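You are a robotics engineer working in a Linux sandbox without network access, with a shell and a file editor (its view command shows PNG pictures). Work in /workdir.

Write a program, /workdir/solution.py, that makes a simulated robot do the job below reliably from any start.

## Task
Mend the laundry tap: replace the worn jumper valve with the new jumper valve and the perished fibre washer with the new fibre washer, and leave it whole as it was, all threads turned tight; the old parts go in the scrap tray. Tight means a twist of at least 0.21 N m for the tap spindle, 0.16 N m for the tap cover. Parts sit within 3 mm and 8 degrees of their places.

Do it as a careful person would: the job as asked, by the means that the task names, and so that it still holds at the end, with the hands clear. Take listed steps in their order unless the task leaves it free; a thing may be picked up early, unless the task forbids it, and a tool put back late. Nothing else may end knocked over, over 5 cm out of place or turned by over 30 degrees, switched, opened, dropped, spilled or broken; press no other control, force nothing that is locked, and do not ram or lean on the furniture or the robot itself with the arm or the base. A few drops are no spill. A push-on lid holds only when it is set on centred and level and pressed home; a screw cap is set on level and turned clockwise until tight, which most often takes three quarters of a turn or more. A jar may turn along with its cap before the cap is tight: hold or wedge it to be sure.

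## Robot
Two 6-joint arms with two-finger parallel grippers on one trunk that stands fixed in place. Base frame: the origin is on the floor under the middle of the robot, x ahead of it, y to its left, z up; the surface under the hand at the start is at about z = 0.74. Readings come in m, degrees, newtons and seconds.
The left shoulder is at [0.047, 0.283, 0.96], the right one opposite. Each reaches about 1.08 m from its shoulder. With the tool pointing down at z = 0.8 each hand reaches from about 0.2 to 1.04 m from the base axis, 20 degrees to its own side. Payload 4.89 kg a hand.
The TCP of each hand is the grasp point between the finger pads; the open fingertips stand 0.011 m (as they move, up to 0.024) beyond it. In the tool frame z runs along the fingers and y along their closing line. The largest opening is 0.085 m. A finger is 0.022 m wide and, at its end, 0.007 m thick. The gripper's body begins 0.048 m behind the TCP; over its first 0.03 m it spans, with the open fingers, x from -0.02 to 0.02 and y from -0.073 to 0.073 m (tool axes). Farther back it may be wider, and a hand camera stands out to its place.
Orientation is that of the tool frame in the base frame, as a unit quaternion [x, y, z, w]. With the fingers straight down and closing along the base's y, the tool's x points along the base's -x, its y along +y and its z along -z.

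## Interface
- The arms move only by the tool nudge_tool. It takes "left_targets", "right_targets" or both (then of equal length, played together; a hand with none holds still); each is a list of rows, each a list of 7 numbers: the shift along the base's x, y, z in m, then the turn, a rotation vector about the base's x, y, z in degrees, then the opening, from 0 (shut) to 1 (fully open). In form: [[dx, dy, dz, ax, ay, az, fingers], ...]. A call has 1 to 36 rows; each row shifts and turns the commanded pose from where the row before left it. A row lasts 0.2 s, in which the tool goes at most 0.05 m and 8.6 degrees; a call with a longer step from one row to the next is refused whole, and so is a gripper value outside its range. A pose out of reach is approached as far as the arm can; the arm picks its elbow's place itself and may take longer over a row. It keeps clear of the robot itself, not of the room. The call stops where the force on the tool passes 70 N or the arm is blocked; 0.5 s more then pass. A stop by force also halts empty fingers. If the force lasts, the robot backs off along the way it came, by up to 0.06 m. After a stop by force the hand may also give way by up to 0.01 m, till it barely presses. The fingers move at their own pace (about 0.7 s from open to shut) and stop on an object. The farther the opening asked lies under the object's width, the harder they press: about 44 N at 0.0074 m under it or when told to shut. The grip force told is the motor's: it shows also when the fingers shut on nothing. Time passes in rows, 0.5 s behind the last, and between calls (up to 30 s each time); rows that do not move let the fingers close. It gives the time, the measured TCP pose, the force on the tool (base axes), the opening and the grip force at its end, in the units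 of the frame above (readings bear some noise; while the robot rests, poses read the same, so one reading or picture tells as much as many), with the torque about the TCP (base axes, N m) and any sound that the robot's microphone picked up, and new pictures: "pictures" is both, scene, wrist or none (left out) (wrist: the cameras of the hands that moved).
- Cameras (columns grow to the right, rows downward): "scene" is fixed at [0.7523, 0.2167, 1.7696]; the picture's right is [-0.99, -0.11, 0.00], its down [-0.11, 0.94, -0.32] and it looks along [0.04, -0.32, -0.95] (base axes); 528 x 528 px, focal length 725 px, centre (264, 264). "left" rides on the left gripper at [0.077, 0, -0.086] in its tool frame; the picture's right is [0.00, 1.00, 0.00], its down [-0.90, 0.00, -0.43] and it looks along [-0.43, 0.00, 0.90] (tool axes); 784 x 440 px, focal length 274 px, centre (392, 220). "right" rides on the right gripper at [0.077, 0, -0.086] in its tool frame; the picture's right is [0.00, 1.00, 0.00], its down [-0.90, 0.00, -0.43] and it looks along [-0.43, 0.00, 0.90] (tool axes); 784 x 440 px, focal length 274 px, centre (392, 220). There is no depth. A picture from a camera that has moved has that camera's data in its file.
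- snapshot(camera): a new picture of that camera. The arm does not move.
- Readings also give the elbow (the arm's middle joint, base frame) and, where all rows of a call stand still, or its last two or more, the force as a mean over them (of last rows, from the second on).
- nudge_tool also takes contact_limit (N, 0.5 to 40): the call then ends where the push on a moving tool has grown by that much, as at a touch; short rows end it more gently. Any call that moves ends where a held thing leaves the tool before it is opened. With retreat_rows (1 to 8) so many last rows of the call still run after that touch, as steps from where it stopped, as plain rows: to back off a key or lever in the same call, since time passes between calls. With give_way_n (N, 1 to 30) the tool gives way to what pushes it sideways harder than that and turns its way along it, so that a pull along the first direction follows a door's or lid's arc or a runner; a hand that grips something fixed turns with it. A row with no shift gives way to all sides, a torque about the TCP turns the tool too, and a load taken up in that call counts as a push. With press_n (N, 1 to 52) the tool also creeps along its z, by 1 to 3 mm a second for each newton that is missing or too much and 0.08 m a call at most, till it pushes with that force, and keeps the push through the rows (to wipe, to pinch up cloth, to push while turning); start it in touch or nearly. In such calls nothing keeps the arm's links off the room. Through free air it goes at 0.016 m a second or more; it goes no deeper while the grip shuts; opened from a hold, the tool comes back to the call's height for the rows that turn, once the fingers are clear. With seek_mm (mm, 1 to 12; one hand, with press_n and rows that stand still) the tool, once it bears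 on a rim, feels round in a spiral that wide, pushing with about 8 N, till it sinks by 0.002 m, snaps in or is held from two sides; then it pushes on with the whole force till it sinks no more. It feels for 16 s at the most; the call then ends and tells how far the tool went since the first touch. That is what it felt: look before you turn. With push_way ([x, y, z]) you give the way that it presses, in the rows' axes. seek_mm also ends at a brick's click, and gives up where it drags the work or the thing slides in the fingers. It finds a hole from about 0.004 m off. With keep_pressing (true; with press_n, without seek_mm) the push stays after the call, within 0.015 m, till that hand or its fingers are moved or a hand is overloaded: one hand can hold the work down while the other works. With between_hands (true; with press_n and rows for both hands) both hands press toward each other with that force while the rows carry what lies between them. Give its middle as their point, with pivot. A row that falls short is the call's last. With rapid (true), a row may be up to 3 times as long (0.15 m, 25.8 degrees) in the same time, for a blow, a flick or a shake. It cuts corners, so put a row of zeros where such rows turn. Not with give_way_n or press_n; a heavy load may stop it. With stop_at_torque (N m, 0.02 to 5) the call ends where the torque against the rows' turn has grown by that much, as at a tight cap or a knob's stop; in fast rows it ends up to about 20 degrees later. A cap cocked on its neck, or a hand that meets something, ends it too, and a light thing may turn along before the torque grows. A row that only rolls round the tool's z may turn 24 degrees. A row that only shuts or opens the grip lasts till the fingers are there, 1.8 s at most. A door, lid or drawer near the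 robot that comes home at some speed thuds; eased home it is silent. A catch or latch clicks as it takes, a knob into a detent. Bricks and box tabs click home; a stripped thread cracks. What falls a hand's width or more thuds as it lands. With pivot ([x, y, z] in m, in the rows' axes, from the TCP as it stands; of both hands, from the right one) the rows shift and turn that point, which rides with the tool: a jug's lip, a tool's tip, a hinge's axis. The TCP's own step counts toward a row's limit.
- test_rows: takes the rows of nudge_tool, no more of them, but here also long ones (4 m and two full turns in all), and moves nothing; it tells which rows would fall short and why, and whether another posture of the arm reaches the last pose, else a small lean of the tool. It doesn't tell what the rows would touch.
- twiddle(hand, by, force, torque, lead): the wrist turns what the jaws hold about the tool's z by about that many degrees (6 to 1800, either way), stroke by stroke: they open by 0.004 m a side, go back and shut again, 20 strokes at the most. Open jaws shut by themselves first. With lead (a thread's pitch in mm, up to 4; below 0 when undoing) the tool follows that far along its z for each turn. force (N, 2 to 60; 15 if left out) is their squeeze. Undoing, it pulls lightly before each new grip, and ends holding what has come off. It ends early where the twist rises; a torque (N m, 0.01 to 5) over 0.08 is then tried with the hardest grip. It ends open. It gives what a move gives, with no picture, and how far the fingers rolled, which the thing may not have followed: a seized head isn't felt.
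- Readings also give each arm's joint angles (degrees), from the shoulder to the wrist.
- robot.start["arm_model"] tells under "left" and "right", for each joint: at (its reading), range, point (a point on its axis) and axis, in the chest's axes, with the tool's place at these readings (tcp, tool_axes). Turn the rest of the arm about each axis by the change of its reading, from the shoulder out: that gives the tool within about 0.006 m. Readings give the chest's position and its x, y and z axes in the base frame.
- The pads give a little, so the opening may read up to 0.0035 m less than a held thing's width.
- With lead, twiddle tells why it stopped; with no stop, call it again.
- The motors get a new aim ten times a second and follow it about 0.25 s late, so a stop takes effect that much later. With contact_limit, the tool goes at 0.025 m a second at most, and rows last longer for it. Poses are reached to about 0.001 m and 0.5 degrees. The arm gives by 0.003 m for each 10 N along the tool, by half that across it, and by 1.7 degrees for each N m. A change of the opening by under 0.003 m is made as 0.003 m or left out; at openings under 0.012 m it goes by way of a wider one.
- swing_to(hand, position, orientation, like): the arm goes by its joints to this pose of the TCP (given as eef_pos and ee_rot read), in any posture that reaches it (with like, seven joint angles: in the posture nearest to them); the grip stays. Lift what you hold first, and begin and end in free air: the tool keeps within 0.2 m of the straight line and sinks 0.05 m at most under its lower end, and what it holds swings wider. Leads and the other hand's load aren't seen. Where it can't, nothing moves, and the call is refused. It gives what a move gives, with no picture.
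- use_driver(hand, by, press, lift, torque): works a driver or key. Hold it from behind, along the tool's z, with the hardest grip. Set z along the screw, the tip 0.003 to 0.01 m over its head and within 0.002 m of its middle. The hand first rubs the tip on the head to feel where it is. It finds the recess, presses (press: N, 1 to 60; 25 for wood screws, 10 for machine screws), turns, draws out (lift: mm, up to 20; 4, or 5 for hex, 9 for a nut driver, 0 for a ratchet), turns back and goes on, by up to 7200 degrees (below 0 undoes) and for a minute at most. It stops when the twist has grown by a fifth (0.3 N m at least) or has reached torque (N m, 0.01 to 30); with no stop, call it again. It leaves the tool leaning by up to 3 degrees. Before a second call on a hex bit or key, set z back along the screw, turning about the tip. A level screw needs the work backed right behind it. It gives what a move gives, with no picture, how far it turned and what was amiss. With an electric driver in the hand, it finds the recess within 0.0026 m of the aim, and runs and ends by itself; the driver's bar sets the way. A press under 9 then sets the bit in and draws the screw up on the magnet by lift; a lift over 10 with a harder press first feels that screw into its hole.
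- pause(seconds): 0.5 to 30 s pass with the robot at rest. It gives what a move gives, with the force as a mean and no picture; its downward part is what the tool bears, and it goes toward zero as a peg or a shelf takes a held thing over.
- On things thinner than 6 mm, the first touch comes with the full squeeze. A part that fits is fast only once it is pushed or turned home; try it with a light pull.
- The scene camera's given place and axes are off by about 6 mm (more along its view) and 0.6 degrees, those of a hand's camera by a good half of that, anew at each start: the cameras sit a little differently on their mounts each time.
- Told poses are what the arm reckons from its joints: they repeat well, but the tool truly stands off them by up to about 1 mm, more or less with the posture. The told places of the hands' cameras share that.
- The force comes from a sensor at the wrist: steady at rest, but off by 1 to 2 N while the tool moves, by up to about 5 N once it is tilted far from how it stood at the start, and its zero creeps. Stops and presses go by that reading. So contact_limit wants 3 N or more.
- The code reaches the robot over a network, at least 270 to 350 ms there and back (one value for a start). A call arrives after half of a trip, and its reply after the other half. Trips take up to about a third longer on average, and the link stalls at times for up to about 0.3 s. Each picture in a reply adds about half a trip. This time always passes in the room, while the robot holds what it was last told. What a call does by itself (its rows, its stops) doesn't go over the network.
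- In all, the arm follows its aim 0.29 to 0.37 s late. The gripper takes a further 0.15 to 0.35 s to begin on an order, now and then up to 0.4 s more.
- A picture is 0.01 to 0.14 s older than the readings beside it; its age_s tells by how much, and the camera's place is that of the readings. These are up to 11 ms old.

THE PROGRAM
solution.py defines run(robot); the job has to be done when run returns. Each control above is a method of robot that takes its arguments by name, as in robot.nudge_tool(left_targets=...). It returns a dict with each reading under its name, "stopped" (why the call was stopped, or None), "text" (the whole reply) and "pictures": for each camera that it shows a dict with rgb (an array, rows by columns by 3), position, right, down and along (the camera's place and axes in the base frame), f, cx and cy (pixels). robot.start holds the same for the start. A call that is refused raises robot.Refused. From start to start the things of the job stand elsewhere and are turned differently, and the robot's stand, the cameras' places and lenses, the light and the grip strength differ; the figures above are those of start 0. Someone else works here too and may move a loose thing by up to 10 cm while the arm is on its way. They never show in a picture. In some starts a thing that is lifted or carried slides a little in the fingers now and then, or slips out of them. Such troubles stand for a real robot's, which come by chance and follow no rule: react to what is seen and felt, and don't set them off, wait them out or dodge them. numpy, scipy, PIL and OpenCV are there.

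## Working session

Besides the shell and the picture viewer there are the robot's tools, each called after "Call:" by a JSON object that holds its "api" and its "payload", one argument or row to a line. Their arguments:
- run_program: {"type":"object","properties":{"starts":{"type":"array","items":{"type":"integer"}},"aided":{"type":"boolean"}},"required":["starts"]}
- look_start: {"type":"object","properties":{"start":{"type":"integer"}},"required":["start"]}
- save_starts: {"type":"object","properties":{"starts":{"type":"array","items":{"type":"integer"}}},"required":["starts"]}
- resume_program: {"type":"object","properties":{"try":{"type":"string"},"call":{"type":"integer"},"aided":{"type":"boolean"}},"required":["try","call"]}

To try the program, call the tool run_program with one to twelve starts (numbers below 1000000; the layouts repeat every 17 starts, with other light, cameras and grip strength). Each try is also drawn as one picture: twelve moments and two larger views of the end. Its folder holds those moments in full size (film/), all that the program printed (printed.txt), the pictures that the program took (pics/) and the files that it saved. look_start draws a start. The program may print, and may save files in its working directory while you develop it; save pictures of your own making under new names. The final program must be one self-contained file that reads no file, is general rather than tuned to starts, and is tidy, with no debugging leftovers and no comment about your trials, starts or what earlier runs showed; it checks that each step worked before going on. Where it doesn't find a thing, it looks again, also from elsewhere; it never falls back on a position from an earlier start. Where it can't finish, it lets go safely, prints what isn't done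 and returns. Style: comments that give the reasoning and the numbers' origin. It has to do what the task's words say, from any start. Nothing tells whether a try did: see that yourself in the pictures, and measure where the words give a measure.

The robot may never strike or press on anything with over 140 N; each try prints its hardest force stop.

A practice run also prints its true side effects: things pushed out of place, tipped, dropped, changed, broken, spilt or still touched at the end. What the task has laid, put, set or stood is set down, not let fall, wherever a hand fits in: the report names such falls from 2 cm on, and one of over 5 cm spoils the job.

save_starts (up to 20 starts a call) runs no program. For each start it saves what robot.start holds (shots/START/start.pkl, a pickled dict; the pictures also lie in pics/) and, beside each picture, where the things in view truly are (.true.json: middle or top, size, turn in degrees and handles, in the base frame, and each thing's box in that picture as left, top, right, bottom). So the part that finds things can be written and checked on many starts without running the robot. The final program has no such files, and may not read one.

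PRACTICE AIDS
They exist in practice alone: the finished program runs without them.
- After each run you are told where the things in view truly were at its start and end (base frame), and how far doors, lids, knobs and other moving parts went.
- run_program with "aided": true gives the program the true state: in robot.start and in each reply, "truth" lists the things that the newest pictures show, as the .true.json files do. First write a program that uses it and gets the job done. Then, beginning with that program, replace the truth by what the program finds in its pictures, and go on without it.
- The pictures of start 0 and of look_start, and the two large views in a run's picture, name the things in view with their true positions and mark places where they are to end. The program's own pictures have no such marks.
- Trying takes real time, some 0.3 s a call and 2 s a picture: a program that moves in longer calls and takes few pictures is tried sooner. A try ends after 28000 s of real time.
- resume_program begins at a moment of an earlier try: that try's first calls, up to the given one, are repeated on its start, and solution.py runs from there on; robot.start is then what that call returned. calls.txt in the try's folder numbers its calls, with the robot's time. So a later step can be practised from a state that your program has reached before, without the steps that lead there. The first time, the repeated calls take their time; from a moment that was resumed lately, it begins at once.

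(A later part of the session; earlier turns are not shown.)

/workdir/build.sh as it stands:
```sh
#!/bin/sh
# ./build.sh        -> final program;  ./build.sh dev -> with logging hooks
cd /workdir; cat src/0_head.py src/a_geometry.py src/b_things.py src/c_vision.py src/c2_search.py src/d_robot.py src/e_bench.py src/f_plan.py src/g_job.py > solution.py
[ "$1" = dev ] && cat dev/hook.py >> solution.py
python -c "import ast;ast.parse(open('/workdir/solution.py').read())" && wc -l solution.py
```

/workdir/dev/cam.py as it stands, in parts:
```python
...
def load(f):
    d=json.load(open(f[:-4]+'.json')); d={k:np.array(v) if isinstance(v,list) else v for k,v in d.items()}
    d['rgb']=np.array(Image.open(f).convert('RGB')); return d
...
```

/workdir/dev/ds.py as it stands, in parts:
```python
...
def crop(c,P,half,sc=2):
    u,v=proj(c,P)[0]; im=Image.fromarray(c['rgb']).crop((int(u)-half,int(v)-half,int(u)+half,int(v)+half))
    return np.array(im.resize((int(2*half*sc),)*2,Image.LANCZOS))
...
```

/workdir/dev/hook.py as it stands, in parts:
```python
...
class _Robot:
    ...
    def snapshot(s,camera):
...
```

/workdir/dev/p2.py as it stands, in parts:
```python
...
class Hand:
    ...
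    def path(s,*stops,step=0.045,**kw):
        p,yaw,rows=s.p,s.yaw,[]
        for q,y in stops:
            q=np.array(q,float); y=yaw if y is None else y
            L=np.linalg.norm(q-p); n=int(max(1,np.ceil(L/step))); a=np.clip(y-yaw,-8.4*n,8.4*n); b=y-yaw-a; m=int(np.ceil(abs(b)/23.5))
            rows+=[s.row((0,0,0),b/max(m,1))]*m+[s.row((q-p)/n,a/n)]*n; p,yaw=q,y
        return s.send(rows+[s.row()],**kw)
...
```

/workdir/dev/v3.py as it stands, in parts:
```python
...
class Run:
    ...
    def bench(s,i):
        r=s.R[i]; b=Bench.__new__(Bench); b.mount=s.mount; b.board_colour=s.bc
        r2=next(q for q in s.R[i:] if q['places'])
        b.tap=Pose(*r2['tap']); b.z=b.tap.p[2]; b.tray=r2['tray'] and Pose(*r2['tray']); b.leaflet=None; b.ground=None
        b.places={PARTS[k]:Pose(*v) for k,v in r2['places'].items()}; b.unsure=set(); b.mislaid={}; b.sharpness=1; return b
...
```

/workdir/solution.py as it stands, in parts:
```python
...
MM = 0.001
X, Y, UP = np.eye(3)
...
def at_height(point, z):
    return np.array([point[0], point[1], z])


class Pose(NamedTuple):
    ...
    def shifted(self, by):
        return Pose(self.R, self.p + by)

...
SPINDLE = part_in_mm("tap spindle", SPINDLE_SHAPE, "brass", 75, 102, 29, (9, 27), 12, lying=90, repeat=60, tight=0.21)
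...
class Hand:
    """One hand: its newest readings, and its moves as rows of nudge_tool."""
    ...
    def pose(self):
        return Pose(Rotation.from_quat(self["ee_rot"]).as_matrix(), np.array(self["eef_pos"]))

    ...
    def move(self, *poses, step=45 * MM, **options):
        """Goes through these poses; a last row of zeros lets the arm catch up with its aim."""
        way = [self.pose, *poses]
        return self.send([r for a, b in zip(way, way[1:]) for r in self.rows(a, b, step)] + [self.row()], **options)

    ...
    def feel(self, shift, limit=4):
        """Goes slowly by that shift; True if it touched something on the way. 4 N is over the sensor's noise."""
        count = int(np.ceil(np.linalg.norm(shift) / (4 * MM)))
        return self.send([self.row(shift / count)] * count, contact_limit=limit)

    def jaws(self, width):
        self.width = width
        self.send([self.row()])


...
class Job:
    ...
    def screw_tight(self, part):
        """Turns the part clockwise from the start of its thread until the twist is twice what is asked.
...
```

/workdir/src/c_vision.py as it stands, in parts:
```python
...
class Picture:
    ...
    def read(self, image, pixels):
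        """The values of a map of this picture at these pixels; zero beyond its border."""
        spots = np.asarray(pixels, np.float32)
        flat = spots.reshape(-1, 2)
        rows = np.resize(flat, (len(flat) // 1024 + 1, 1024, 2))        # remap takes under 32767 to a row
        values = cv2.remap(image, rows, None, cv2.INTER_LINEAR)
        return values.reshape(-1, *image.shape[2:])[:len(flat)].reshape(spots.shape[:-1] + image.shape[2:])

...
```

```bash
cd /workdir && ./build.sh dev && cat dev/hook.py | head -120
```

```text
1978 solution.py


# ======================= DEV HOOKS (not in the final program)
import os as _os, sys as _sys, pickle as _pickle, time as _time, traceback as _tb
_START=int(_os.getcwd().split('start')[-1].split('_')[0]) if 'start' in _os.getcwd() else -1
_REC=[]; _TRUTH={}; _J=None
def _t(): return _J.hand.reply['time_s']
def _f(v,n=1): return '['+' '.join('%.*f'%(n,x) for x in np.ravel(v))+']'
def _log(*a): print('%6.1f'%_t(),*a)
def _wrap(cls,name,after=None,before=None):
    old=getattr(cls,name) if cls else globals()[name]
    def new(*a,**k):
        if before: before(*a,**k)
        t0=_time.process_time(); r=old(*a,**k)
        if after: after(r,_time.process_time()-t0,*a,**k)
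        return r
    if cls: setattr(cls,name,new)
    else: globals()[name]=new
class _Robot:
    def __init__(s,r): s._r=r
    def __getattr__(s,k): return getattr(s._r,k)
    def snapshot(s,camera):
        r=s._r.snapshot(camera=camera); h=_J.hand
        for t in r.get('truth',[]): _TRUTH[t['name']]=t
        st=[f.name for f in _tb.extract_stack()]; tag='/'.join(n for n in st if n in('first_look','survey','look_closely','find_tray','take','fit','set_down'))
        pic=dict(r['pictures'][camera]); pic['rgb']=None
        _REC.append(dict(tag=tag,pic=pic,truth=r.get('truth',[]),p=h.pose.p,R=h['ee_rot'],w=h['opening'],t=_t(),cam=camera,part=_PART[0],
            mount=tuple(_J.bench.mount),bc=_J.bench.board_colour,tap=_J.bench.tap and tuple(_J.bench.tap),tray=_J.bench.tray and tuple(_J.bench.tray),
            places={p.name:tuple(q) for p,q in _J.bench.places.items()}))
        return r
_PART=[None]
def _err(part,pose):
    t=_TRUTH.get(part.name)
    s='at %s tilt %.0f yaw %.0f'%(_f((pose.p-_J.bench.tap.p)/MM),pose.tilt,pose.yaw)
    return s+(' ERR %s true tilt %d'%(_f((pose(part.shape.middle)-t['centre'])/MM),t['tilt']) if t else '')
def _hand(): h=_J.hand; return '%s yaw %.0f F %s Tz %.2f w %.1f'%(_f((h.pose.p-_J.bench.tap.p)/MM),h.yaw,_f(h['force']),h['wrist_torque'][2],h['opening']/MM)
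_wrap(Job,'achieve',before=lambda s,part,done,step:(_log('=====',step.__name__,part.name),_PART.__setitem__(0,part.name)))
_wrap(Bench,'seen_in',lambda r,dt,s,P,part,pose,*a:pose is not None and _log('   seen?',r,part.name,_f(match(P,part.shape,pose,s.bodies(part),part.colour),2),_err(part,pose)))
_wrap(Bench,'find',lambda r,dt,s,part:_log('found',part.name,_err(part,r),'cpu %.1f'%dt))
_wrap(Bench,'find_tray',lambda r,dt,s:_log('tray',_f((r.p-s.tap.p)/MM),'%.0f'%r.yaw,_TRUTH.get('scrap tray') and _f((r.p-_TRUTH['scrap tray']['centre'])/MM)))
_wrap(Bench,'spot_tap',lambda r,dt,s,*a:_log('spot_tap',r and (_f(r.p,4),round(r.yaw,1)),'cpu %.1f'%dt))
_wrap(Bench,'take_stock',lambda r,dt,s,*a:_log('stock tray',s.tray and (_f(s.tray.p,3),round(s.tray.yaw)),'leaflet',s.leaflet and (_f(s.leaflet.p,3),round(s.leaflet.yaw)),'cpu %.1f'%dt))
_wrap(Bench,'feel_button',lambda r,dt,s:_log('button top %.4f'%r))
_wrap(Bench,'move_tap',before=lambda s,p:_log('TAP MOVED',_f((p.p-s.tap.p)/MM),'%.1f'%(p.yaw-s.tap.yaw)))
def _ft(s,P):
    o=s.bodies()[1:]; t=refine(P,TAP_SHAPE,s.tap,o,(3,3,0),(0,0,3)); _log('   follow',_f((t.p-s.tap.p)[:2]/MM),'%.1f'%(t.yaw-s.tap.yaw),'%.2f'%match(P,TAP_SHAPE,t,o).edges)
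_wrap(Bench,'follow_tap',before=_ft)
_wrap(None,'calibrated',lambda r,dt,*a:_log('calibrated',_f(r[0].p/MM),_f(r[1].p,4),'%.1f'%r[1].yaw,'%.2f'%r[2].edges))
def _st(r,dt,picture,shape,pose,tolerance,others=(),colour=None):
    sc=shift_scores(picture, shape, pose, 24, others, colour); sh=np.arange(-24, 25, 2) * picture.camera.inverse()(pose(shape.middle))[2] / picture.f
    _log('   still',r,colour,'tol %.0f near %.0f best %.0f'%(tolerance/MM,sc[np.hypot(sh[:, None], sh) <= tolerance].max(),sc.max()))
_wrap(None,'is_still_at',_st)
def _g(g): y,l=yaw_and_lean(g.R); return '%s yaw %.0f lean %s'%(_f((g.p-_J.bench.tap.p)/MM),y,_f(l[:2],0))
_wrap(Job,'carry',before=lambda s,part,r:r and _log('plan grip',_g(r[0].tool),'pitch',r[0].pitch,'open %.0f'%(r[0].opening/MM),'place',_g(r[1]),'tilt %.0f'%(r[1]@r[0].held).tilt))
_wrap(Job,'close_on',lambda r,dt,s,*a:_log('   closed',_hand()))
_wrap(Job,'stroke',lambda r,dt,s,*a,**k:_log('   stroke',r,_hand()))
_wrap(Job,'screw_tight',lambda r,dt,s,*a:_log('tight',_hand()))
_wrap(Job,'pull_off',lambda r,dt,s,*a:_log('pulled',_hand()))
_wrap(Hand,'feel',lambda r,dt,s,*a,**k:_log('   feel',r,_hand()))
def _sent(r,dt,s,rows,**k):
    ex=[l for l in s.reply['text'].split('\n') if l and not l.startswith(('left','right','chest','time','stopped','pictures'))]
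    if 'press_n' in k or ex: _log('   sent',k,(s.reply['stopped'] or '')[31:80],_hand() if _J.bench.tap else '',ex)
_wrap(Hand,'send',_sent)
_wrap(Job,'recover',before=lambda s:_log('recover',s.bench.tap and _hand()))
def run(robot):
    global _J
    so=_sys.stdout; _sys.stdout=open('log.txt','w',buffering=1)
    try:
        r=_Robot(robot); _J=Job(r)
        if _os.path.exists('/workdir/dev/extra.py'): exec(open('/workdir/dev/extra.py').read(),globals())
        _J.run(); _log('cpu total %.0f'%_time.process_time())
    except Exception: print('CRASH',_tb.format_exc())
    finally:
        _pickle.dump(_REC,open('rec.pkl','wb')); _sys.stdout.close(); _sys.stdout=so
        L=open('log.txt').read().split('\n'); print('\n'.join(l[:150] for l in L if l.startswith(('Setback','Stopped','The tap','CRASH')))[-600:])
_wrap(Job,'make_room',before=lambda s,part:_log('MAKE ROOM',part.name))
_wrap(Job,'shove',lambda r,dt,s,part,*a:_log('SHOVED',part.name,_hand(),'cpu %.0f'%dt))
```

Call:
{"api": "run_program", "payload": {
  "starts": [625],
  "aided": true
}}

```text
start 625: the program ran to its end; ended at 1125 s after 587 calls; force stops 0; side effects: none; picture: runs/050_start625/film.png
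truly, at the start (base frame, m): jumper valve middle [0.664, -0.269, 0.767], turned 139.0 degrees; fibre washer middle [0.555, -0.068, 0.76], turned -180.0 degrees; cross handle middle [0.82, -0.118, 0.875], turned -180.0 degrees; tap spindle middle [0.82, -0.118, 0.858], turned -180.0 degrees; tap cover middle [0.82, -0.118, 0.838], turned 180.0 degrees; tap button middle [0.82, -0.118, 0.891], turned -180.0 degrees; tap scrap top [0.658, -0.107, 0.753], turned -89.0 degrees; tap leaflet middle [0.696, -0.467, 0.873], turned -178.0 degrees
truly, at the end (base frame, m): jumper valve middle [0.82, -0.118, 0.833], turned 140.0 degrees; fibre washer middle [0.821, -0.118, 0.831], turned 175.0 degrees; cross handle middle [0.821, -0.118, 0.875], turned -180.0 degrees; tap cover middle [0.82, -0.118, 0.838], turned -121.0 degrees; tap button middle [0.82, -0.118, 0.891], turned -179.0 degrees; worn jumper valve middle [0.688, -0.106, 0.771], turned -180.0 degrees; perished fibre washer middle [0.645, -0.106, 0.754], turned 135.0 degrees; tap scrap top [0.658, -0.107, 0.753], turned -89.0 degrees; scrap tray middle [0.658, -0.107, 0.76], turned -89.0 degrees; tap body middle [0.839, -0.118, 0.79], turned 180.0 degrees; tap board middle [0.82, -0.143, 0.753], turned 180.0 degrees; apricot towel middle [0.364, -0.12, 0.759], its own corners [[0.454, -0.034, 0.747], [0.271, -0.038, 0.747], [0.283, -0.215, 0.792], [0.456, -0.222, 0.747]], 30% lying open; towel basket middle [0.365, -0.128, 0.757], turned -180.0 degrees; tap leaflet middle [0.696, -0.467, 0.873], turned -178.0 degrees
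Setback: stopped in row 8 (right hand): the held thing left the tool; the commanded pose is now the measured one
The tap is mended.
```

```bash
cd /workdir && ./build.sh && md5sum solution.py dev/final_v2.py.txt && awk '{t=$2; d=t-p; p=t; if ($2>640 && $2<800) printf "%s %s %.1f %s\n",$1,$2,d,$4}' runs/049_start625/calls.txt | paste - - - | column -t | head -50; ls runs/049_start625/pics | grep png | tr '\n' ' '
```

```text
1901 solution.py
7d7ca479f1224af656ca5a74282f3a09  solution.py
7d7ca479f1224af656ca5a74282f3a09  dev/final_v2.py.txt
000_left.png 000_right.png 000_scene.png 002_scene.png 006_right.png 008_right.png 010_right.png 013_right.png 015_right.png 018_right.png 020_right.png 023_right.png 026_right.png 028_right.png 031_right.png 033_right.png 036_right.png 038_right.png 041_right.png 047_right.png 049_right.png 052_right.png 055_right.png 057_right.png 060_right.png 062_right.png 083_right.png 085_right.png 087_right.png 090_right.png 092_right.png 094_right.png 097_right.png 111_right.png 113_right.png 116_right.png 118_right.png 121_right.png 123_right.png 125_right.png 169_right.png 172_right.png 174_right.png 176_right.png 178_right.png 180_right.png 183_right.png 224_right.png 226_right.png 228_right.png 230_right.png 233_right.png 235_right.png 237_right.png 239_right.png 241_right.png 243_right.png 256_right.png 259_right.png 261_right.png 263_right.png 265_right.png 267_right.png 269_right.png 271_right.png 273_right.png 276_right.png 278_right.png 280_right.png 282_right.png 295_right.png 297_right.png 299_right.png 301_right.png 303_right.png 305_right.png 308_right.png 310_right.png 312_right.png 314_right.png 325_right.png 331_right.png 333_right.png 335_right.png 337_right.png 339_right.png 341_right.png 344_right.png 357_right.png 365_right.png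 367_right.png 369_right.png 371_right.png 373_right.png 375_right.png 377_right.png 379_right.png 382_right.png 384_right.png 386_right.png 388_right.png 390_right.png 397_right.png 411_right.png 413_right.png 415_right.png 418_right.png 420_right.png 422_right.png 424_right.png 426_right.png 428_right.png 430_right.png 432_right.png 434_right.png 436_right.png 438_right.png 440_right.png 443_right.png 445_right.png 447_right.png 449_right.png 451_right.png 453_right.png 467_right.png 508_right.png 510_right.png 512_right.png 515_right.png 517_right.png 519_right.png 521_right.png 532_right.png 579_right.png 581_right.png 583_right.png 585_right.png 587_right.png 589_right.png 591_right.png 599_right.png 605_right.png 607_right.png 609_right.png 611_right.png 613_right.png 615_right.png 617_right.png 632_right.png 657_right.png 659_right.png 662_right.png 664_right.png 666_right.png 668_right.png 670_right.png 672_right.png 674_right.png 676_right.png 678_right.png 680_right.png 682_right.png 684_right.png 686_right.png bash: column: command not found
```

```bash
cd /workdir && grep -n -B14 -A12 "Setback" runs/050_start625/log.txt | cut -c1-170; cat src/d_robot.py
```

```text
69- 293.7 plan grip [0.1 -0.2 110.5] yaw -150 lean [0 0] pitch 0 open 45 place [-233.0 -135.0 35.5] yaw 0 lean [0 0] tilt 0
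70- 299.2    still True brass tol 4 near 248 best 248
71- 307.5    feel False [1.1 -0.3 109.3] yaw -150 F [-0.1 0.0 0.3] Tz 0.00 w 44.9
72- 313.3    closed [-0.1 -0.2 110.6] yaw -150 F [0.2 -1.2 -0.1] Tz -0.04 w 28.3
73- 314.8    stroke False [-0.0 -0.3 110.6] yaw -125 F [1.6 -0.2 0.1] Tz -0.03 w 28.3
74- 318.1    stroke False [0.1 0.1 111.8] yaw 150 F [-1.1 -0.3 -7.3] Tz -0.03 w 28.3
75- 327.5    closed [0.3 -0.1 111.9] yaw -150 F [0.2 -1.3 0.6] Tz -0.02 w 28.8
76- 330.9    stroke False [-0.0 -0.1 113.1] yaw 150 F [-0.7 -0.1 -5.7] Tz -0.04 w 28.3
77- 339.7    closed [-0.1 -0.2 112.2] yaw -150 F [-0.1 0.7 0.1] Tz 0.01 w 28.3
78- 343.3    stroke False [-0.0 0.1 113.7] yaw 150 F [-0.7 0.4 -8.1] Tz -0.01 w 28.3
79- 352.6    closed [-0.1 -0.1 114.3] yaw -150 F [0.6 -0.1 0.1] Tz 0.00 w 28.8
80- 356.1    stroke False [-0.0 0.0 115.3] yaw 150 F [-0.3 0.2 -6.4] Tz -0.01 w 28.3
81- 365.2    closed [0.1 -0.2 115.4] yaw -150 F [0.7 -0.6 -0.1] Tz 0.00 w 28.3
82- 368.7    stroke False [-0.4 0.0 118.4] yaw 150 F [0.2 0.2 -1.6] Tz -0.01 w 28.3
83:Setback: stopped in row 8 (right hand): the held thing left the tool; the commanded pose is now the measured one
84- 372.2 recover [-0.2 0.1 147.1] yaw 150 F [-0.4 0.5 2.1] Tz 0.00 w 10.1
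85- 376.2    feel False [-0.2 0.3 174.9] yaw 150 F [0.2 0.9 -0.7] Tz -0.01 w 22.1
86- 388.8    follow [-0.0 -0.0] 0.1 0.55
87- 388.8    seen? True tap spindle [1613.65 0.48 6348.65 0.87] at [0.1 0.1 80.3] tilt 0 yaw -0 ERR [-0.1 0.2 -0.7] true tilt 0
88- 388.8    seen? True tap spindle [1621.48 0.59 6427.44 0.87] at [-0.0 -0.2 81.4] tilt 0 yaw 0 ERR [-0.0 -0.0 0.4] true tilt 0
89- 388.8 found tap spindle at [0.1 -0.2 81.0] tilt 0 yaw -0 ERR [0.0 0.0 0.0] true tilt 0 cpu 8.7
90- 388.8 plan grip [0.1 -0.2 116.5] yaw -150 lean [0 0] pitch 0 open 45 place [-233.0 -135.0 35.5] yaw 0 lean [0 0] tilt 0
91- 400.0    still True brass tol 4 near 239 best 239
92- 408.4    feel False [0.3 -0.6 116.5] yaw -150 F [0.4 0.1 0.4] Tz 0.01 w 45.1
93- 413.5    closed [-0.5 -0.2 116.6] yaw -150 F [0.5 -0.2 -0.1] Tz 0.00 w 28.3
94- 415.1    stroke False [-0.3 -0.3 116.4] yaw -127 F [1.9 -1.6 -0.1] Tz -0.55 w 32.9
95- 418.4    stroke False [-0.1 -0.5 119.6] yaw 152 F [0.5 0.3 -0.1] Tz -0.01 w 28.3


# ---------------------------------------------------------------- the hand and its arm

DOWN = np.diag([-1.0, 1.0, -1.0])       # tool axes with the fingers straight down
WIDEST = 85 * MM                        # the told opening
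YAW_LIMIT = 150                         # the last joint ends at 175 and stands 10 to 25 off the yaw


class Setback(Exception):
    """A step didn't work out; after a new look it can be tried again."""


class Stuck(Exception):
    """The job can't be finished."""


def attitude(yaw, lean=np.zeros(3)):
    """Tool axes: fingers down, turned by `yaw` about the vertical, then leant by a level rotation vector."""
    return turn(lean) @ turn(yaw * UP) @ DOWN


def yaw_and_lean(R):
    """The reverse of `attitude`."""
    leant = swing(-UP, R[:, 2])
    ahead = -R[:, 0] @ leant
    return float(np.degrees(np.arctan2(ahead[1], ahead[0]))), turn_between(np.eye(3), leant)


class Arm:
    """The arm's joints, to tell ahead whether a pose is in reach and where the links will be."""

    def __init__(self, start, side):
        model = start["arm_model"][side]
        chest = Pose(np.array(start["chest axes"]).T, np.array(start["chest position"]))
        real = np.linalg.norm(model["axis"], axis=1) > 0.5
        self.at, self.range, points, axes = (np.array(model[k])[real] for k in ("at", "range", "point", "axis"))
        self.points, self.axes = chest(points), unit(axes @ chest.R.T)
        self.tool = chest @ Pose(np.array(model["tool_axes"]).T, np.array(model["tcp"]))

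    def links(self, goal):
        """Points along forearm and wrist with the tool at `goal`; None if the joints don't get there."""
        by = np.zeros(6)
        by[5] = yaw_and_lean(self.tool.R)[0] - yaw_and_lean(goal.R)[0]
        for _ in range(25):     # Newton steps from the start posture, which keeps the elbow up
            moved, points, axes = Pose(), [], []
            for point, axis, change in zip(self.points, self.axes, by):
                points.append(moved(point))
                axes.append(moved.R @ axis)
                R = turn(axis * change)
                moved = moved @ Pose(R, point - R @ point)
            tool, points, axes = moved @ self.tool, np.array(points), np.array(axes)
            error = np.append(goal.p - tool.p, np.radians(turn_between(tool.R, goal.R)))
            if np.linalg.norm(error) < 1e-3:
                break
            slopes = np.hstack([np.cross(axes, tool.p - points), axes]).T
            step = np.degrees(np.linalg.lstsq(slopes, error, rcond=None)[0])
            by += step * min(1, 25 / abs(step).max())
        else:
            return None
        joints = self.at + by
        # Near its ends a joint has no room to trim, and with the fifth near 0 or 180 the wrist would whirl.
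        spare = np.ptp(self.range, axis=1) / 2 - abs(joints - self.range.mean(1))
        if spare.min() < 5 or not 25 < abs(joints[4]) < 155:
            return None
        chain = [*points[2:5], points[4] + axes[4] * ((points[5] - points[4]) @ axes[4]), points[5]]
        return np.concatenate([np.linspace(a, b, 6) for a, b in zip(chain, chain[1:])])


class Hand:
    """One hand: its newest readings, and its moves as rows of nudge_tool."""

    def __init__(self, robot, side):
        self.robot, self.side, self.reply = robot, side, robot.start
        self.width = WIDEST     # the opening that the rows ask for

    def __getitem__(self, reading):
        return self.reply[f"{self.side}_{reading}"]

    @property
    def pose(self):
        return Pose(Rotation.from_quat(self["ee_rot"]).as_matrix(), np.array(self["eef_pos"]))

    @property
    def yaw(self):
        return yaw_and_lean(self.pose.R)[0]

    def row(self, shift=(0, 0, 0), rotation=(0, 0, 0)):
        return [*map(float, shift), *map(float, rotation), float(np.clip(self.width / WIDEST, 0, 1))]

    def send(self, rows, **options):
        """Plays the rows. True if a limit among the options ended them; any other stop is a setback."""
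        for first in range(0, len(rows), 36):       # the most that a call takes
            self.reply = self.robot.nudge_tool(**{self.side + "_targets": rows[first:first + 36]}, **options)
            why = self.reply["stopped"]
            if why and (not options or "left the tool" in why):
                raise Setback(why)
            if why:
                return True
        return False

    def rows(self, start, end, step):
        """Rows along a straight line. A row may turn 8.6 degrees, or 24 if it only rolls, so rolls go first."""
        (yaw, lean), (end_yaw, end_lean) = yaw_and_lean(start.R), yaw_and_lean(end.R)
        leaning = np.linalg.norm(end_lean - lean)
        count = int(np.ceil(max(np.linalg.norm(end.p - start.p) / step, leaning / 6, 1)))
        spare = 8.2 * count - leaning
        rolled = end_yaw - np.clip(end_yaw - yaw, -spare, spare)
        rolls = int(np.ceil(abs(rolled - yaw) / 23.5))
        way = [Pose(attitude(y, lean), start.p) for y in np.linspace(yaw, rolled, rolls + 1)]
        way += [Pose(attitude(rolled + s * (end_yaw - rolled), lean + s * (end_lean - lean)),
                     start.p + s * (end.p - start.p)) for s in np.arange(1, count + 1) / count]
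        return [self.row(b.p - a.p, turn_between(a.R, b.R)) for a, b in zip(way, way[1:])]

    def move(self, *poses, step=45 * MM, **options):
        """Goes through these poses; a last row of zeros lets the arm catch up with its aim."""
        way = [self.pose, *poses]
        return self.send([r for a, b in zip(way, way[1:]) for r in self.rows(a, b, step)] + [self.row()], **options)

    def trim(self, goal):
        """Takes out the last millimetre by which a move may miss."""
        for _ in range(3):
            miss = goal.p - self.pose.p
            if np.hypot(*miss[:2]) < 0.4 * MM and abs(miss[2]) < 0.6 * MM:
                break
            self.send([self.row(miss, turn_between(self.pose.R, goal.R))])

    def feel(self, shift, limit=4):
        """Goes slowly by that shift; True if it touched something on the way. 4 N is over the sensor's noise."""
        count = int(np.ceil(np.linalg.norm(shift) / (4 * MM)))
        return self.send([self.row(shift / count)] * count, contact_limit=limit)

    def jaws(self, width):
        self.width = width
        self.send([self.row()])
```

```bash
cd /workdir && sed -n 335,420p runs/049_start625/calls.txt | awk '{printf "%s:%s:%s  ", $1,$2,substr($4,1,4)} END{print ""}'; python - <<'E'
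import json,glob
for n in (325,331,344,357,365,382,397,411,443,467):
    try:
        j=json.load(open(f'/workdir/runs/049_start625/pics/{n:03d}_right.json')); print(n,[round(x,3) for x in j['position']], list(j.keys())[:12] if n==325 else '')
    except Exception as e: print(n,e)
E
```

```text
335:641.0:nudg  336:641.4:snap  337:645.9:nudg  338:646.3:snap  339:648.8:nudg  340:649.2:snap  341:651.7:nudg  342:652.0:snap  343:657.9:nudg  344:658.2:snap  345:662.7:nudg  346:663.9:nudg  347:665.4:nudg  348:667.7:nudg  349:672.2:nudg  350:673.4:nudg  351:673.7:snap  352:676.6:nudg  353:681.8:nudg  354:683.1:nudg  355:687.7:nudg  356:689.4:nudg  357:690.9:nudg  358:692.8:nudg  359:694.3:nudg  360:696.9:nudg  361:698.4:nudg  362:701.2:paus  363:705.1:nudg  364:705.4:snap  365:707.9:nudg  366:708.2:snap  367:710.7:nudg  368:711.1:snap  369:715.0:nudg  370:715.4:snap  371:717.9:nudg  372:718.2:snap  373:720.8:nudg  374:721.2:snap  375:725.1:nudg  376:725.5:snap  377:727.4:nudg  378:727.8:snap  379:729.9:nudg  380:730.2:snap  381:732.3:nudg  382:732.8:snap  383:734.9:nudg  384:735.3:snap  385:737.2:nudg  386:737.5:snap  387:740.0:nudg  388:740.3:snap  389:742.5:nudg  390:742.8:snap  391:751.0:nudg  392:751.4:snap  393:753.9:nudg  394:754.2:snap  395:756.7:nudg  396:757.1:snap  397:761.6:nudg  398:761.9:snap  399:764.4:nudg  400:764.8:snap  401:767.3:nudg  402:767.6:snap  403:773.5:nudg  404:773.8:snap  405:775.1:nudg  406:776.2:nudg  407:780.6:nudg  408:781.7:nudg  409:782.9:nudg  410:784.0:nudg  411:786.0:nudg  412:788.3:nudg  413:792.9:nudg  414:794.0:nudg  415:795.1:nudg  416:796.2:nudg  417:796.6:snap  418:799.9:nudg  419:801.4:nudg  420:802.8:nudg  
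325 [0.744, -0.118, 0.975] ['position', 'right', 'down', 'along', 'f', 'cx', 'cy', 'age_s']
331 [0.869, -0.034, 0.978] 
344 [0.479, -0.068, 0.88] 
357 [0.745, -0.117, 0.968] 
365 [0.87, -0.033, 0.977] 
382 [0.869, -0.203, 0.979] 
397 [0.888, -0.155, 0.985] 
411 [0.636, -0.336, 0.945] 
443 [0.716, -0.12, 0.979] 
467 [0.877, -0.158, 0.983] 
```

```bash
cd /workdir && python - <<'E'
import json,glob,os
d='/workdir/runs/049_start625'
calls=[l.split() for l in open(d+'/calls.txt')]
sn=[c for c in calls if c[3]=='snapshot']
pics=sorted(p for p in glob.glob(d+'/pics/*.png') if not os.path.basename(p).startswith('000'))
print(len(sn),len(pics))
for c,p in zip(sn,pics):
    if 540<float(c[1])<830:
        j=json.load(open(p[:-3]+'json')); print(c[0],c[1],os.path.basename(p),[round(x,3) for x in j['position']])
E
```

```text
161 161
288 544.0 331_right.png [0.869, -0.034, 0.978]
290 546.8 333_right.png [0.724, -0.118, 0.979]
292 549.7 335_right.png [0.869, -0.201, 0.979]
294 555.7 337_right.png [0.605, -0.15, 0.946]
296 558.5 339_right.png [0.459, -0.067, 0.945]
298 561.5 341_right.png [0.604, 0.018, 0.945]
300 566.6 344_right.png [0.479, -0.068, 0.88]
313 585.9 357_right.png [0.745, -0.117, 0.968]
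320 614.6 365_right.png [0.87, -0.033, 0.977]
322 617.4 367_right.png [0.724, -0.117, 0.976]
324 620.3 369_right.png [0.87, -0.201, 0.978]
326 625.8 371_right.png [0.637, -0.336, 0.945]
328 628.6 373_right.png [0.492, -0.252, 0.944]
330 631.5 375_right.png [0.637, -0.168, 0.945]
332 635.6 377_right.png [0.871, -0.034, 0.979]
334 638.5 379_right.png [0.725, -0.119, 0.979]
336 641.4 382_right.png [0.869, -0.203, 0.979]
338 646.3 384_right.png [0.869, -0.201, 0.977]
340 649.2 386_right.png [0.724, -0.118, 0.977]
342 652.0 388_right.png [0.868, -0.034, 0.977]
344 658.2 390_right.png [0.512, -0.252, 0.936]
351 673.7 397_right.png [0.888, -0.155, 0.985]
364 705.4 411_right.png [0.636, -0.336, 0.945]
366 708.2 413_right.png [0.491, -0.253, 0.945]
368 711.1 415_right.png [0.636, -0.169, 0.945]
370 715.4 418_right.png [0.871, -0.034, 0.979]
372 718.2 420_right.png [0.725, -0.118, 0.978]
374 721.2 422_right.png [0.87, -0.202, 0.979]
376 725.5 424_right.png [0.447, -0.162, 1.048]
378 727.8 426_right.png [0.547, -0.231, 1.048]
380 730.2 428_right.png [0.626, -0.101, 1.048]
382 732.8 430_right.png [0.726, -0.232, 1.048]
384 735.3 432_right.png [0.737, -0.092, 1.048]
386 737.5 434_right.png [0.787, -0.172, 1.048]
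388 740.3 436_right.png [0.863, -0.162, 1.049]
390 742.8 438_right.png [0.684, -0.162, 1.048]
392 751.4 440_right.png [0.861, -0.203, 0.978]
394 754.2 443_right.png [0.716, -0.12, 0.979]
396 757.1 445_right.png [0.86, -0.035, 0.978]
398 761.9 447_right.png [0.86, -0.037, 0.978]
400 764.8 449_right.png [0.714, -0.12, 0.977]
402 767.6 451_right.png [0.859, -0.204, 0.976]
404 773.8 453_right.png [0.511, -0.253, 0.937]
417 796.6 467_right.png [0.877, -0.158, 0.983]
```

```bash
cd /workdir && python - <<'E'
from PIL import Image
d='/workdir/runs/049_start625/pics/'
ims=[Image.open(d+f'{n}_right.png') for n in (390,397,453,467,388,418)]
W=Image.new('RGB',(1200,1200))
for i,im in enumerate(ims):
    c=im.crop((242,140,542,340+0)).resize((600,400),Image.LANCZOS) if i in(4,5) else im.crop((212,200,572,440)).resize((600,400),Image.LANCZOS)
    W.paste(c,((i%2)*600,(i//2)*400))
W.save('/workdir/dev/view625.png')
E
```

```text
(no output)
```

View /workdir/dev/view625.png

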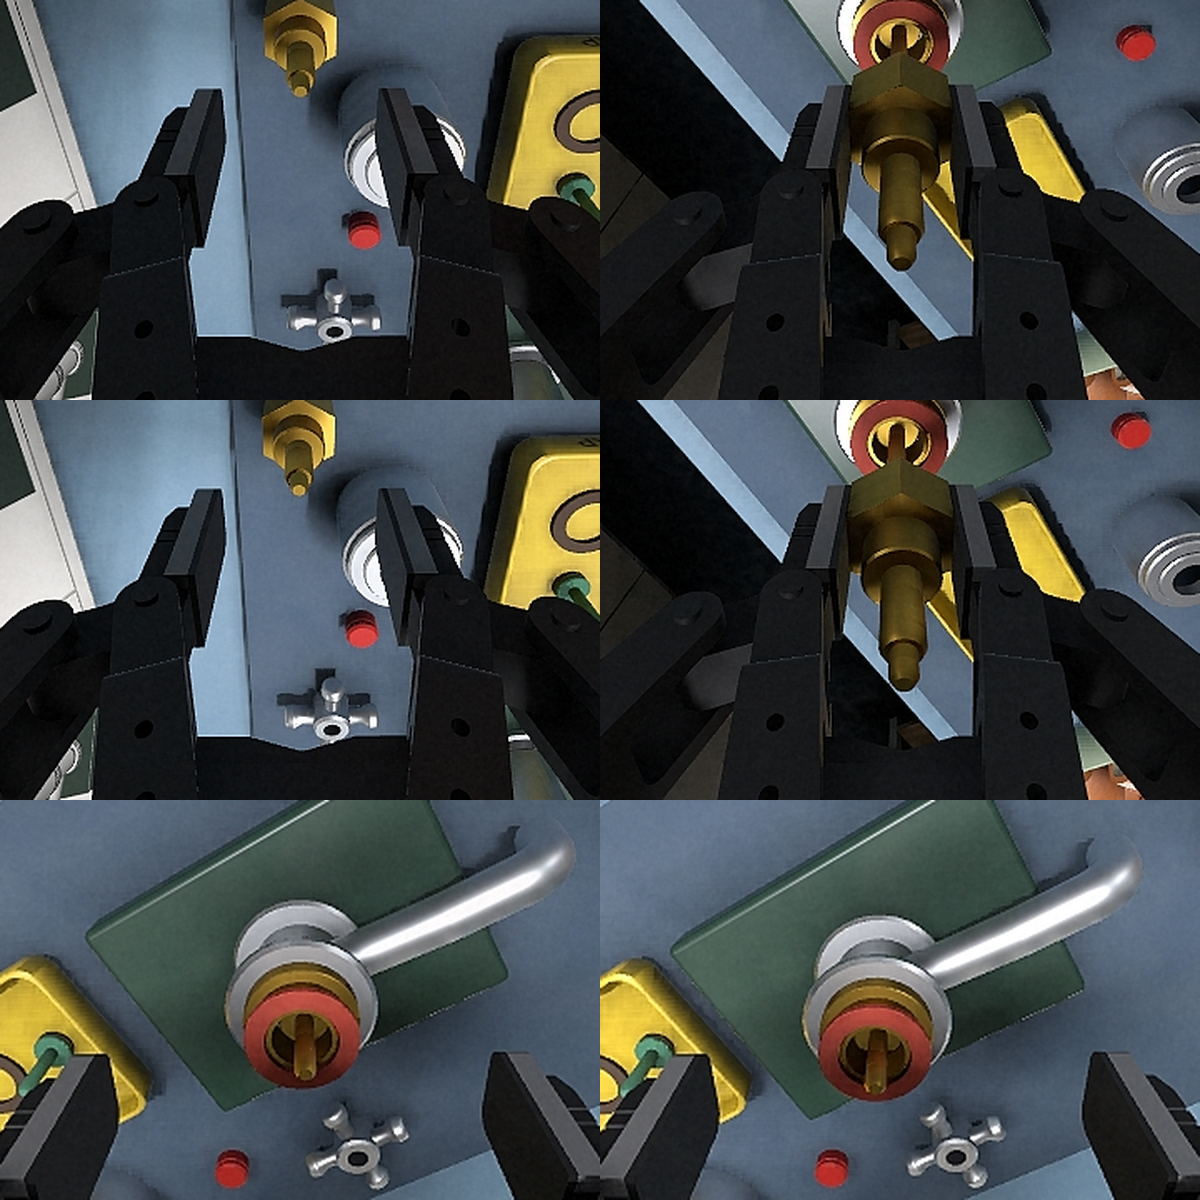

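```bash
cd /workdir && python - <<'E'
import glob,re,collections
rows=collections.defaultdict(list); nfit=collections.Counter()
for f in sorted(glob.glob('runs/0[2-5]*_start*/log.txt')):
    L=open(f).read().split('\n'); part=None
    for i,l in enumerate(L):
        m=re.search(r'===== (\w+) (.*)',l)
        if m:
            part=m.group(2) if m.group(1)=='fit' else None
            if part: nfit[part]+=1
        if part and 'seek_mm' in l:
            g=lambda s:(re.search(r'\[([-\d. ]+)\] yaw',s) or [0,''])[1]
            rows[part].append((f.split('/')[1],g(L[i-1]),g(l),g(L[i+1]),l[l.rfind("['"):][:110], L[i+2][:60] if 'Setback' in L[i+2] else ''))
print(nfit)
for p in ('tap spindle','tap cover','cross handle','jumper valve'):
    print('##',p,len(rows[p]))
    for r in rows[p][-22:]: print('  ',*r,sep=' | ')
E
grep -h "TAP MOVED" runs/0[2-5]*_start*/log.txt | awk '{print $4,$5,$7}' | tr -d '[]' | awk '{d=sqrt($1*$1+$2*$2); printf "%.1f ", d} END{print ""}'
```

```text
Counter({'jumper valve': 90, 'fibre washer': 83, 'tap spindle': 82, 'tap cover': 81, 'cross handle': 81, 'tap button': 80})
## tap spindle 7
   | 032_start216 | 0.2 0.1 119.2 | -1.4 1.9 119.0 | -1.4 1.9 119.0 | ['the right tool went since the first touch: [-0.0014, 0.0019, -0.0004]'] | 
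   | 032_start216 | -1.4 1.9 119.0 | -1.5 1.9 118.9 | -1.5 1.9 118.9 | ['the right tool went since the first touch: [-0.0001, 0.0, 0.0]'] | 
   | 034_start258 | 0.0 0.2 120.5 | 0.0 0.2 120.5 | 0.0 0.2 120.5 | ['the right tool went since the first touch: [-0.0001, 0.0, 0.0]'] | 
   | 034_start258 | 0.0 0.2 120.5 | -0.1 0.5 119.8 | -0.1 0.5 119.7 | ['the right tool went since the first touch: [0.0, 0.0003, -0.0007]'] | Setback: the tap spindle doesn't go into its place
   | 043_start362 | 0.0 -0.1 121.3 | -0.1 -0.2 120.9 | -0.1 -0.2 120.9 | ['the right tool went since the first touch: [-0.0001, -0.0001, -0.0003]'] | 
   | 043_start362 | -0.1 -0.2 120.9 | 0.0 -0.1 120.8 | 0.0 -0.1 120.8 | ['the right tool went since the first touch: [0.0001, 0.0, -0.0001]'] | 
   | 044_start505 | 0.0 -0.1 118.6 | -0.7 -0.0 118.5 | -0.5 0.1 118.3 | ['the right tool went since the first touch: [-0.0006, 0.0, -0.0001]'] | 
## tap cover 3
   | 032_start216 | 0.3 -0.1 111.9 | -0.7 1.6 107.1 | -0.7 1.6 107.1 | ['the right tool went since the first touch: [-0.0011, 0.0017, -0.005]'] | 
   | 032_start218 | 0.6 -0.5 119.5 | 0.2 0.2 107.7 | 0.2 0.2 107.7 | ['the right tool went since the first touch: [0.0, 0.0, 0.0]'] | 
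   | 044_start505 | 0.6 0.4 112.3 | -0.1 -0.0 107.9 | -0.1 -0.0 107.9 | ['the right tool went since the first touch: [-0.0004, -0.0002, -0.004]'] | 
## cross handle 10
   | 030_start20 | 0.3 -0.4 143.0 | 0.9 0.6 138.3 | 0.9 0.7 138.2 | ['the right tool went since the first touch: [0.0007, 0.0009, 0.0]'] | 
   | 032_start206 | 0.5 0.2 156.5 | -0.8 -0.4 136.7 | -0.8 -0.4 136.7 | ['the right tool went since the first touch: [-0.001, -0.0004, -0.0001]'] | 
   | 032_start216 | 0.1 0.3 158.6 | -2.1 0.8 138.3 | -2.1 0.8 138.3 | ['the right tool went since the first touch: [-0.0024, 0.0003, -0.0203]'] | 
   | 033_start249 | -0.2 0.2 156.5 | -1.2 -0.1 136.9 | -1.2 -0.1 136.9 | ['the right tool went since the first touch: [-0.001, -0.0003, 0.0]'] | 
   | 034_start261 | -0.1 -0.3 156.5 | -1.2 -0.3 137.5 | -1.2 -0.3 137.5 | ['the right tool went since the first touch: [-0.0009, -0.0002, 0.0]'] | 
   | 035_start264 | -0.6 0.3 155.8 | 0.9 0.2 136.8 | 0.9 0.2 136.8 | ['the right tool went since the first touch: [0.0014, -0.0003, -0.0002]'] | 
   | 035_start269 | 0.7 0.5 157.7 | -0.8 -0.3 137.4 | -0.8 -0.3 137.4 | ['the right tool went since the first touch: [-0.0015, -0.0008, -0.0202]'] | 
   | 035_start270 | 0.3 0.5 156.9 | 0.0 -0.5 138.5 | 0.0 -0.5 138.5 | ['the right tool went since the first touch: [-0.0004, -0.001, 0.0]'] | 
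   | 044_start502 | 0.5 -0.2 155.8 | -0.5 -0.3 136.7 | -0.5 -0.3 136.7 | ['the right tool went since the first touch: [-0.0008, -0.0004, 0.0001]'] | 
   | 048_start616 | -0.4 -0.7 157.4 | 0.3 0.1 137.1 | 0.3 0.1 137.1 | ['the right tool went since the first touch: [0.0008, 0.001, -0.0202]'] | 
## jumper valve 7
   | 035_start269 | 0.2 -0.2 126.8 | 0.1 -1.7 110.3 | 0.2 -1.5 110.2 | ['the right tool went since the first touch: [-0.0002, -0.0014, -0.0004]'] | 
   | 035_start271 | -0.2 0.1 119.9 | -0.8 -2.1 117.9 | -1.1 -2.2 117.9 | ['the right tool went since the first touch: [-0.0007, -0.0022, -0.0021]'] | 
   | 035_start271 | -1.1 -2.2 117.9 | 1.4 0.9 115.7 | 2.3 0.3 115.8 | ['the right tool went since the first touch: [0.0025, 0.0031, -0.0019]'] | 
   | 035_start271 | 2.3 0.3 115.8 | 1.8 -2.3 115.0 | 1.7 -2.2 114.9 | ['the right tool went since the first touch: [-0.0001, -0.0024, -0.0007]'] | Setback: the jumper valve doesn't go into its place
   | 035_start271 | 0.6 -0.0 119.9 | -0.3 -2.2 117.7 | -0.6 -2.4 117.7 | ['the right tool went since the first touch: [-0.0006, -0.0019, -0.002]'] | 
   | 035_start271 | -0.6 -2.4 117.7 | 0.7 -0.2 115.7 | 0.9 -1.2 115.7 | ['the right tool went since the first touch: [0.0015, 0.0017, -0.0022]'] | 
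   | 035_start271 | 0.9 -1.2 115.7 | -0.8 2.1 114.9 | -0.7 1.8 114.9 | ['the right tool went since the first touch: [-0.0018, 0.0032, -0.0007]'] | Setback: the jumper valve doesn't go into its place
8.5 0.7 
```

```bash
cd /workdir && cp dev/final_v2.py.txt solution.py && cat >> solution.py <<'E'


def run(robot):
    from types import SimpleNamespace as NS
    job = Job.__new__(Job)
    job.robot, job.hand, job.fastened = robot, Hand(robot, "right"), set()
    hand = job.hand
    hand.width = 0
    hand.reply = robot.pause(seconds=0.5)
    p = hand.pose.p
    z = p[2] - (102 + 35.5 + 12) * MM
    job.bench = NS(z=z, tap=Pose(p=at_height(p, z)))
    def say(tag): print(tag, np.round((hand.pose.p - job.bench.tap.p) / MM, 1), round(hand.yaw), hand["force"], hand["wrist_torque"], hand["opening"], hand.reply["stopped"])
    say("above")
    hand.feel((z + 116.5 * MM - hand.pose.p[2] - 4 * MM) * UP); say("lowered")
    robot.snapshot(camera="right")
    old = job.stroke
    def stroke(*a, **k):
        say("gripped"); robot.snapshot(camera="right"); r = old(*a, **k); say("stroke"); return r
    job.stroke = stroke
    job.screw_tight(SPINDLE); say("tight")
    hand.jaws(45 * MM); hand.move(hand.pose.shifted(60 * MM * UP)); robot.snapshot(camera="right")
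E
```

```text
(no output)
```

Call:
{"api": "resume_program", "payload": {
  "try": "049_start625",
  "call": 351
}}

```text
start 625: the program ran to its end; ended at 751 s after 41 calls; force stops 0; side effects: none; picture: runs/051_start625/film.png
truly, at the start (base frame, m): jumper valve middle [0.664, -0.269, 0.767], turned 139.0 degrees; fibre washer middle [0.555, -0.068, 0.76], turned -180.0 degrees; cross handle middle [0.82, -0.118, 0.875], turned -180.0 degrees; tap spindle middle [0.82, -0.118, 0.858], turned -180.0 degrees; tap cover middle [0.82, -0.118, 0.838], turned 180.0 degrees; tap button middle [0.82, -0.118, 0.891], turned -180.0 degrees; tap scrap top [0.658, -0.107, 0.753], turned -89.0 degrees; tap leaflet middle [0.696, -0.467, 0.873], turned -178.0 degrees
truly, at the end (base frame, m): jumper valve middle [0.821, -0.118, 0.833], turned 139.0 degrees; fibre washer middle [0.82, -0.118, 0.831], turned 158.0 degrees; cross handle middle [0.789, -0.232, 0.759], turned 180.0 degrees; tap spindle middle [0.82, -0.118, 0.858], turned -126.0 degrees; tap cover middle [0.642, -0.208, 0.772], turned 90.0 degrees; tap button middle [0.72, -0.217, 0.755], turned -179.0 degrees; worn jumper valve middle [0.688, -0.106, 0.771], turned -179.0 degrees; perished fibre washer middle [0.646, -0.107, 0.754], turned 151.0 degrees; tap scrap top [0.658, -0.107, 0.753], turned -89.0 degrees; tap body middle [0.839, -0.118, 0.79], turned 180.0 degrees; tap board middle [0.82, -0.143, 0.753], turned 180.0 degrees; scrap tray middle [0.658, -0.107, 0.76], turned -89.0 degrees; tap leaflet middle [0.696, -0.467, 0.873], turned -178.0 degrees
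above [  0.    0.  149.5] 150 [0.3, -0.1, -1.3] [0.03, 0.05, 0.0] 0.0283 None
lowered [  0.   -0.5 117.3] 150 [0.4, -0.4, -0.1] [0.04, 0.07, 0.0] 0.0283 stopped in row 10 (right hand): the force on the tool changed by as much as was asked; the commanded pose now lies on the row's line, as far along as the tool got
gripped [ 1.000e-01 -3.000e-01  1.165e+02] 150 [0.3, 0.2, 0.0] [-0.07, 0.09, 0.0] 0.0283 None
stroke [ 1.000e-01 -1.000e-01  1.152e+02] -150 [-0.3, -0.7, 5.8] [-0.01, 0.22, 0.03] 0.0283 None
gripped [ -0.2  -0.3 114.8] 150 [0.1, -0.5, -0.6] [-0.04, 0.07, 0.0] 0.0283 None
stroke [  0.   -0.3 113.4] -151 [0.4, 0.6, 1.7] [-0.07, 0.03, 0.04] 0.0283 None
gripped [-3.000e-01 -1.000e-01  1.134e+02] 149 [-0.4, -1.3, -0.5] [-0.02, 0.09, 0.0] 0.0283 None
stroke [ -0.4  -0.3 112.2] -151 [-4.0, -3.4, 2.7] [0.03, -0.03, 0.03] 0.0283 None
gripped [-1.000e-01  0.000e+00  1.124e+02] 149 [-1.5, -2.8, 0.2] [0.0, 0.09, -0.01] 0.0283 None
stroke [  0.2  -0.2 110.9] -151 [-0.6, -3.4, 1.7] [-0.3, -0.14, 0.01] 0.0283 None
gripped [ -0.9   0.2 110.7] 149 [-1.0, -0.7, 0.3] [0.02, 0.16, 0.0] 0.0283 None
stroke [ -0.2  -0.7 109.9] -94 [2.1, 0.6, -0.2] [0.14, -0.08, -0.41] 0.0283 stopped in row 22 (right hand): the torque grew by the amount asked; the commanded pose is now the measured one
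tight [ -0.3  -0.7 109.9] -96 [-1.0, -0.5, 0.1] [-0.06, -0.25, 0.52] 0.0288 None
```

```bash
cd /workdir && head -5 runs/051_start625/calls.txt; sed -n 350,356p runs/051_start625/calls.txt; cat > solution.py <<'E'
def run(robot):
    print("\n".join(l for l in robot.start["text"].split("\n") if not l.startswith(("left", "chest"))))
    robot.snapshot(camera="right")
E
```

```text
1 2.1 s nudge_tool
2 2.4 s snapshot
3 6.2 s nudge_tool
4 8.3 s nudge_tool
5 8.6 s snapshot
350 673.4 s nudge_tool
351 673.7 s snapshot
352 675.2 s pause
353 678.2 s nudge_tool
354 678.5 s snapshot
355 680.1 s nudge_tool
356 681.4 s nudge_tool
```

Call:
{"api": "resume_program", "payload": {
  "try": "049_start625",
  "call": 352
}}

```text
start 625: the program ran to its end; ended at 677 s after 1 calls; force stops 0; side effects: tap spindle is still touched; picture: runs/052_start625/film.png
truly, at the start (base frame, m): jumper valve middle [0.664, -0.269, 0.767], turned 139.0 degrees; fibre washer middle [0.555, -0.068, 0.76], turned -180.0 degrees; cross handle middle [0.82, -0.118, 0.875], turned -180.0 degrees; tap spindle middle [0.82, -0.118, 0.858], turned -180.0 degrees; tap cover middle [0.82, -0.118, 0.838], turned 180.0 degrees; tap button middle [0.82, -0.118, 0.891], turned -180.0 degrees; tap scrap top [0.658, -0.107, 0.753], turned -89.0 degrees; tap leaflet middle [0.696, -0.467, 0.873], turned -178.0 degrees
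truly, at the end (base frame, m): jumper valve middle [0.821, -0.118, 0.833], turned 139.0 degrees; fibre washer middle [0.82, -0.119, 0.831], turned 179.0 degrees; cross handle middle [0.789, -0.232, 0.759], turned 180.0 degrees; tap spindle middle [0.82, -0.118, 0.864], turned -120.0 degrees; tap cover middle [0.641, -0.208, 0.772], turned 90.0 degrees; tap button middle [0.719, -0.217, 0.755], turned -179.0 degrees; worn jumper valve middle [0.688, -0.106, 0.771], turned -179.0 degrees; perished fibre washer middle [0.646, -0.107, 0.754], turned 151.0 degrees; tap scrap top [0.658, -0.107, 0.753], turned -89.0 degrees; tap body middle [0.839, -0.118, 0.79], turned 180.0 degrees; tap board middle [0.82, -0.143, 0.753], turned -180.0 degrees; scrap tray middle [0.658, -0.107, 0.76], turned -89.0 degrees; tap leaflet middle [0.696, -0.467, 0.873], turned -178.0 degrees
time_s: 676.7
right_eef_pos: [0.82, -0.1181, 0.8692]
right_ee_rot: [0.966, -0.257, 0.001, 0.002]
right_force: [0.2, 0.2, -0.1]
right_wrist_torque: [-0.05, 0.06, 0.0]
right_opening: 0.0283
right_grasp_force: 42.0
right_joint angles: [12.3, 51.3, 0.0, 55.6, 107.0, 90.2, -137.9]
right_elbow: [0.383, -0.3419, 1.225]
right joints allow a turn about the tool's z of: [310.0, -30.0]
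stopped in row 10 (right hand): the force on the tool changed by as much as was asked; the commanded pose now lies on the row's line, as far along as the tool got
```

Call:
{"api": "resume_program", "payload": {
  "try": "049_start625",
  "call": 353
}}

```text
start 625: the program ran to its end; ended at 695 s after 1 calls; force stops 0; side effects: tap spindle is still touched; picture: runs/053_start625/film.png
truly, at the start (base frame, m): jumper valve middle [0.664, -0.269, 0.767], turned 139.0 degrees; fibre washer middle [0.555, -0.068, 0.76], turned -180.0 degrees; cross handle middle [0.82, -0.118, 0.875], turned -180.0 degrees; tap spindle middle [0.82, -0.118, 0.858], turned -180.0 degrees; tap cover middle [0.82, -0.118, 0.838], turned 180.0 degrees; tap button middle [0.82, -0.118, 0.891], turned -180.0 degrees; tap scrap top [0.658, -0.107, 0.753], turned -89.0 degrees; tap leaflet middle [0.696, -0.467, 0.873], turned -178.0 degrees
truly, at the end (base frame, m): jumper valve middle [0.821, -0.118, 0.833], turned 139.0 degrees; fibre washer middle [0.819, -0.118, 0.831], turned 176.0 degrees; cross handle middle [0.788, -0.232, 0.759], turned 180.0 degrees; tap spindle middle [0.82, -0.118, 0.864], turned -120.0 degrees; tap cover middle [0.641, -0.208, 0.772], turned 90.0 degrees; tap button middle [0.719, -0.217, 0.755], turned -179.0 degrees; worn jumper valve middle [0.688, -0.106, 0.771], turned -179.0 degrees; perished fibre washer middle [0.646, -0.107, 0.754], turned 151.0 degrees; tap scrap top [0.658, -0.107, 0.753], turned -89.0 degrees; tap body middle [0.839, -0.118, 0.79], turned 180.0 degrees; tap board middle [0.82, -0.143, 0.753], turned -180.0 degrees; scrap tray middle [0.658, -0.107, 0.76], turned -89.0 degrees; tap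 leaflet middle [0.696, -0.467, 0.873], turned -178.0 degrees
time_s: 694.2
right_eef_pos: [0.8193, -0.1182, 0.8685]
right_ee_rot: [0.965, -0.261, 0.007, 0.0]
right_force: [16.9, 7.2, 3.0]
right_mean force: [1.15, 0.54, 5.19]
right_wrist_torque: [-0.06, 0.07, 0.01]
right_opening: 0.0283
right_grasp_force: 42.1
right_joint angles: [12.4, 50.8, 0.0, 56.9, 108.4, 90.4, -137.5]
right_elbow: [0.38, -0.3429, 1.228]
right joints allow a turn about the tool's z of: [310.0, -30.0]
the right tool went since the first touch: [-0.0005, 0.0, -0.0004]
```

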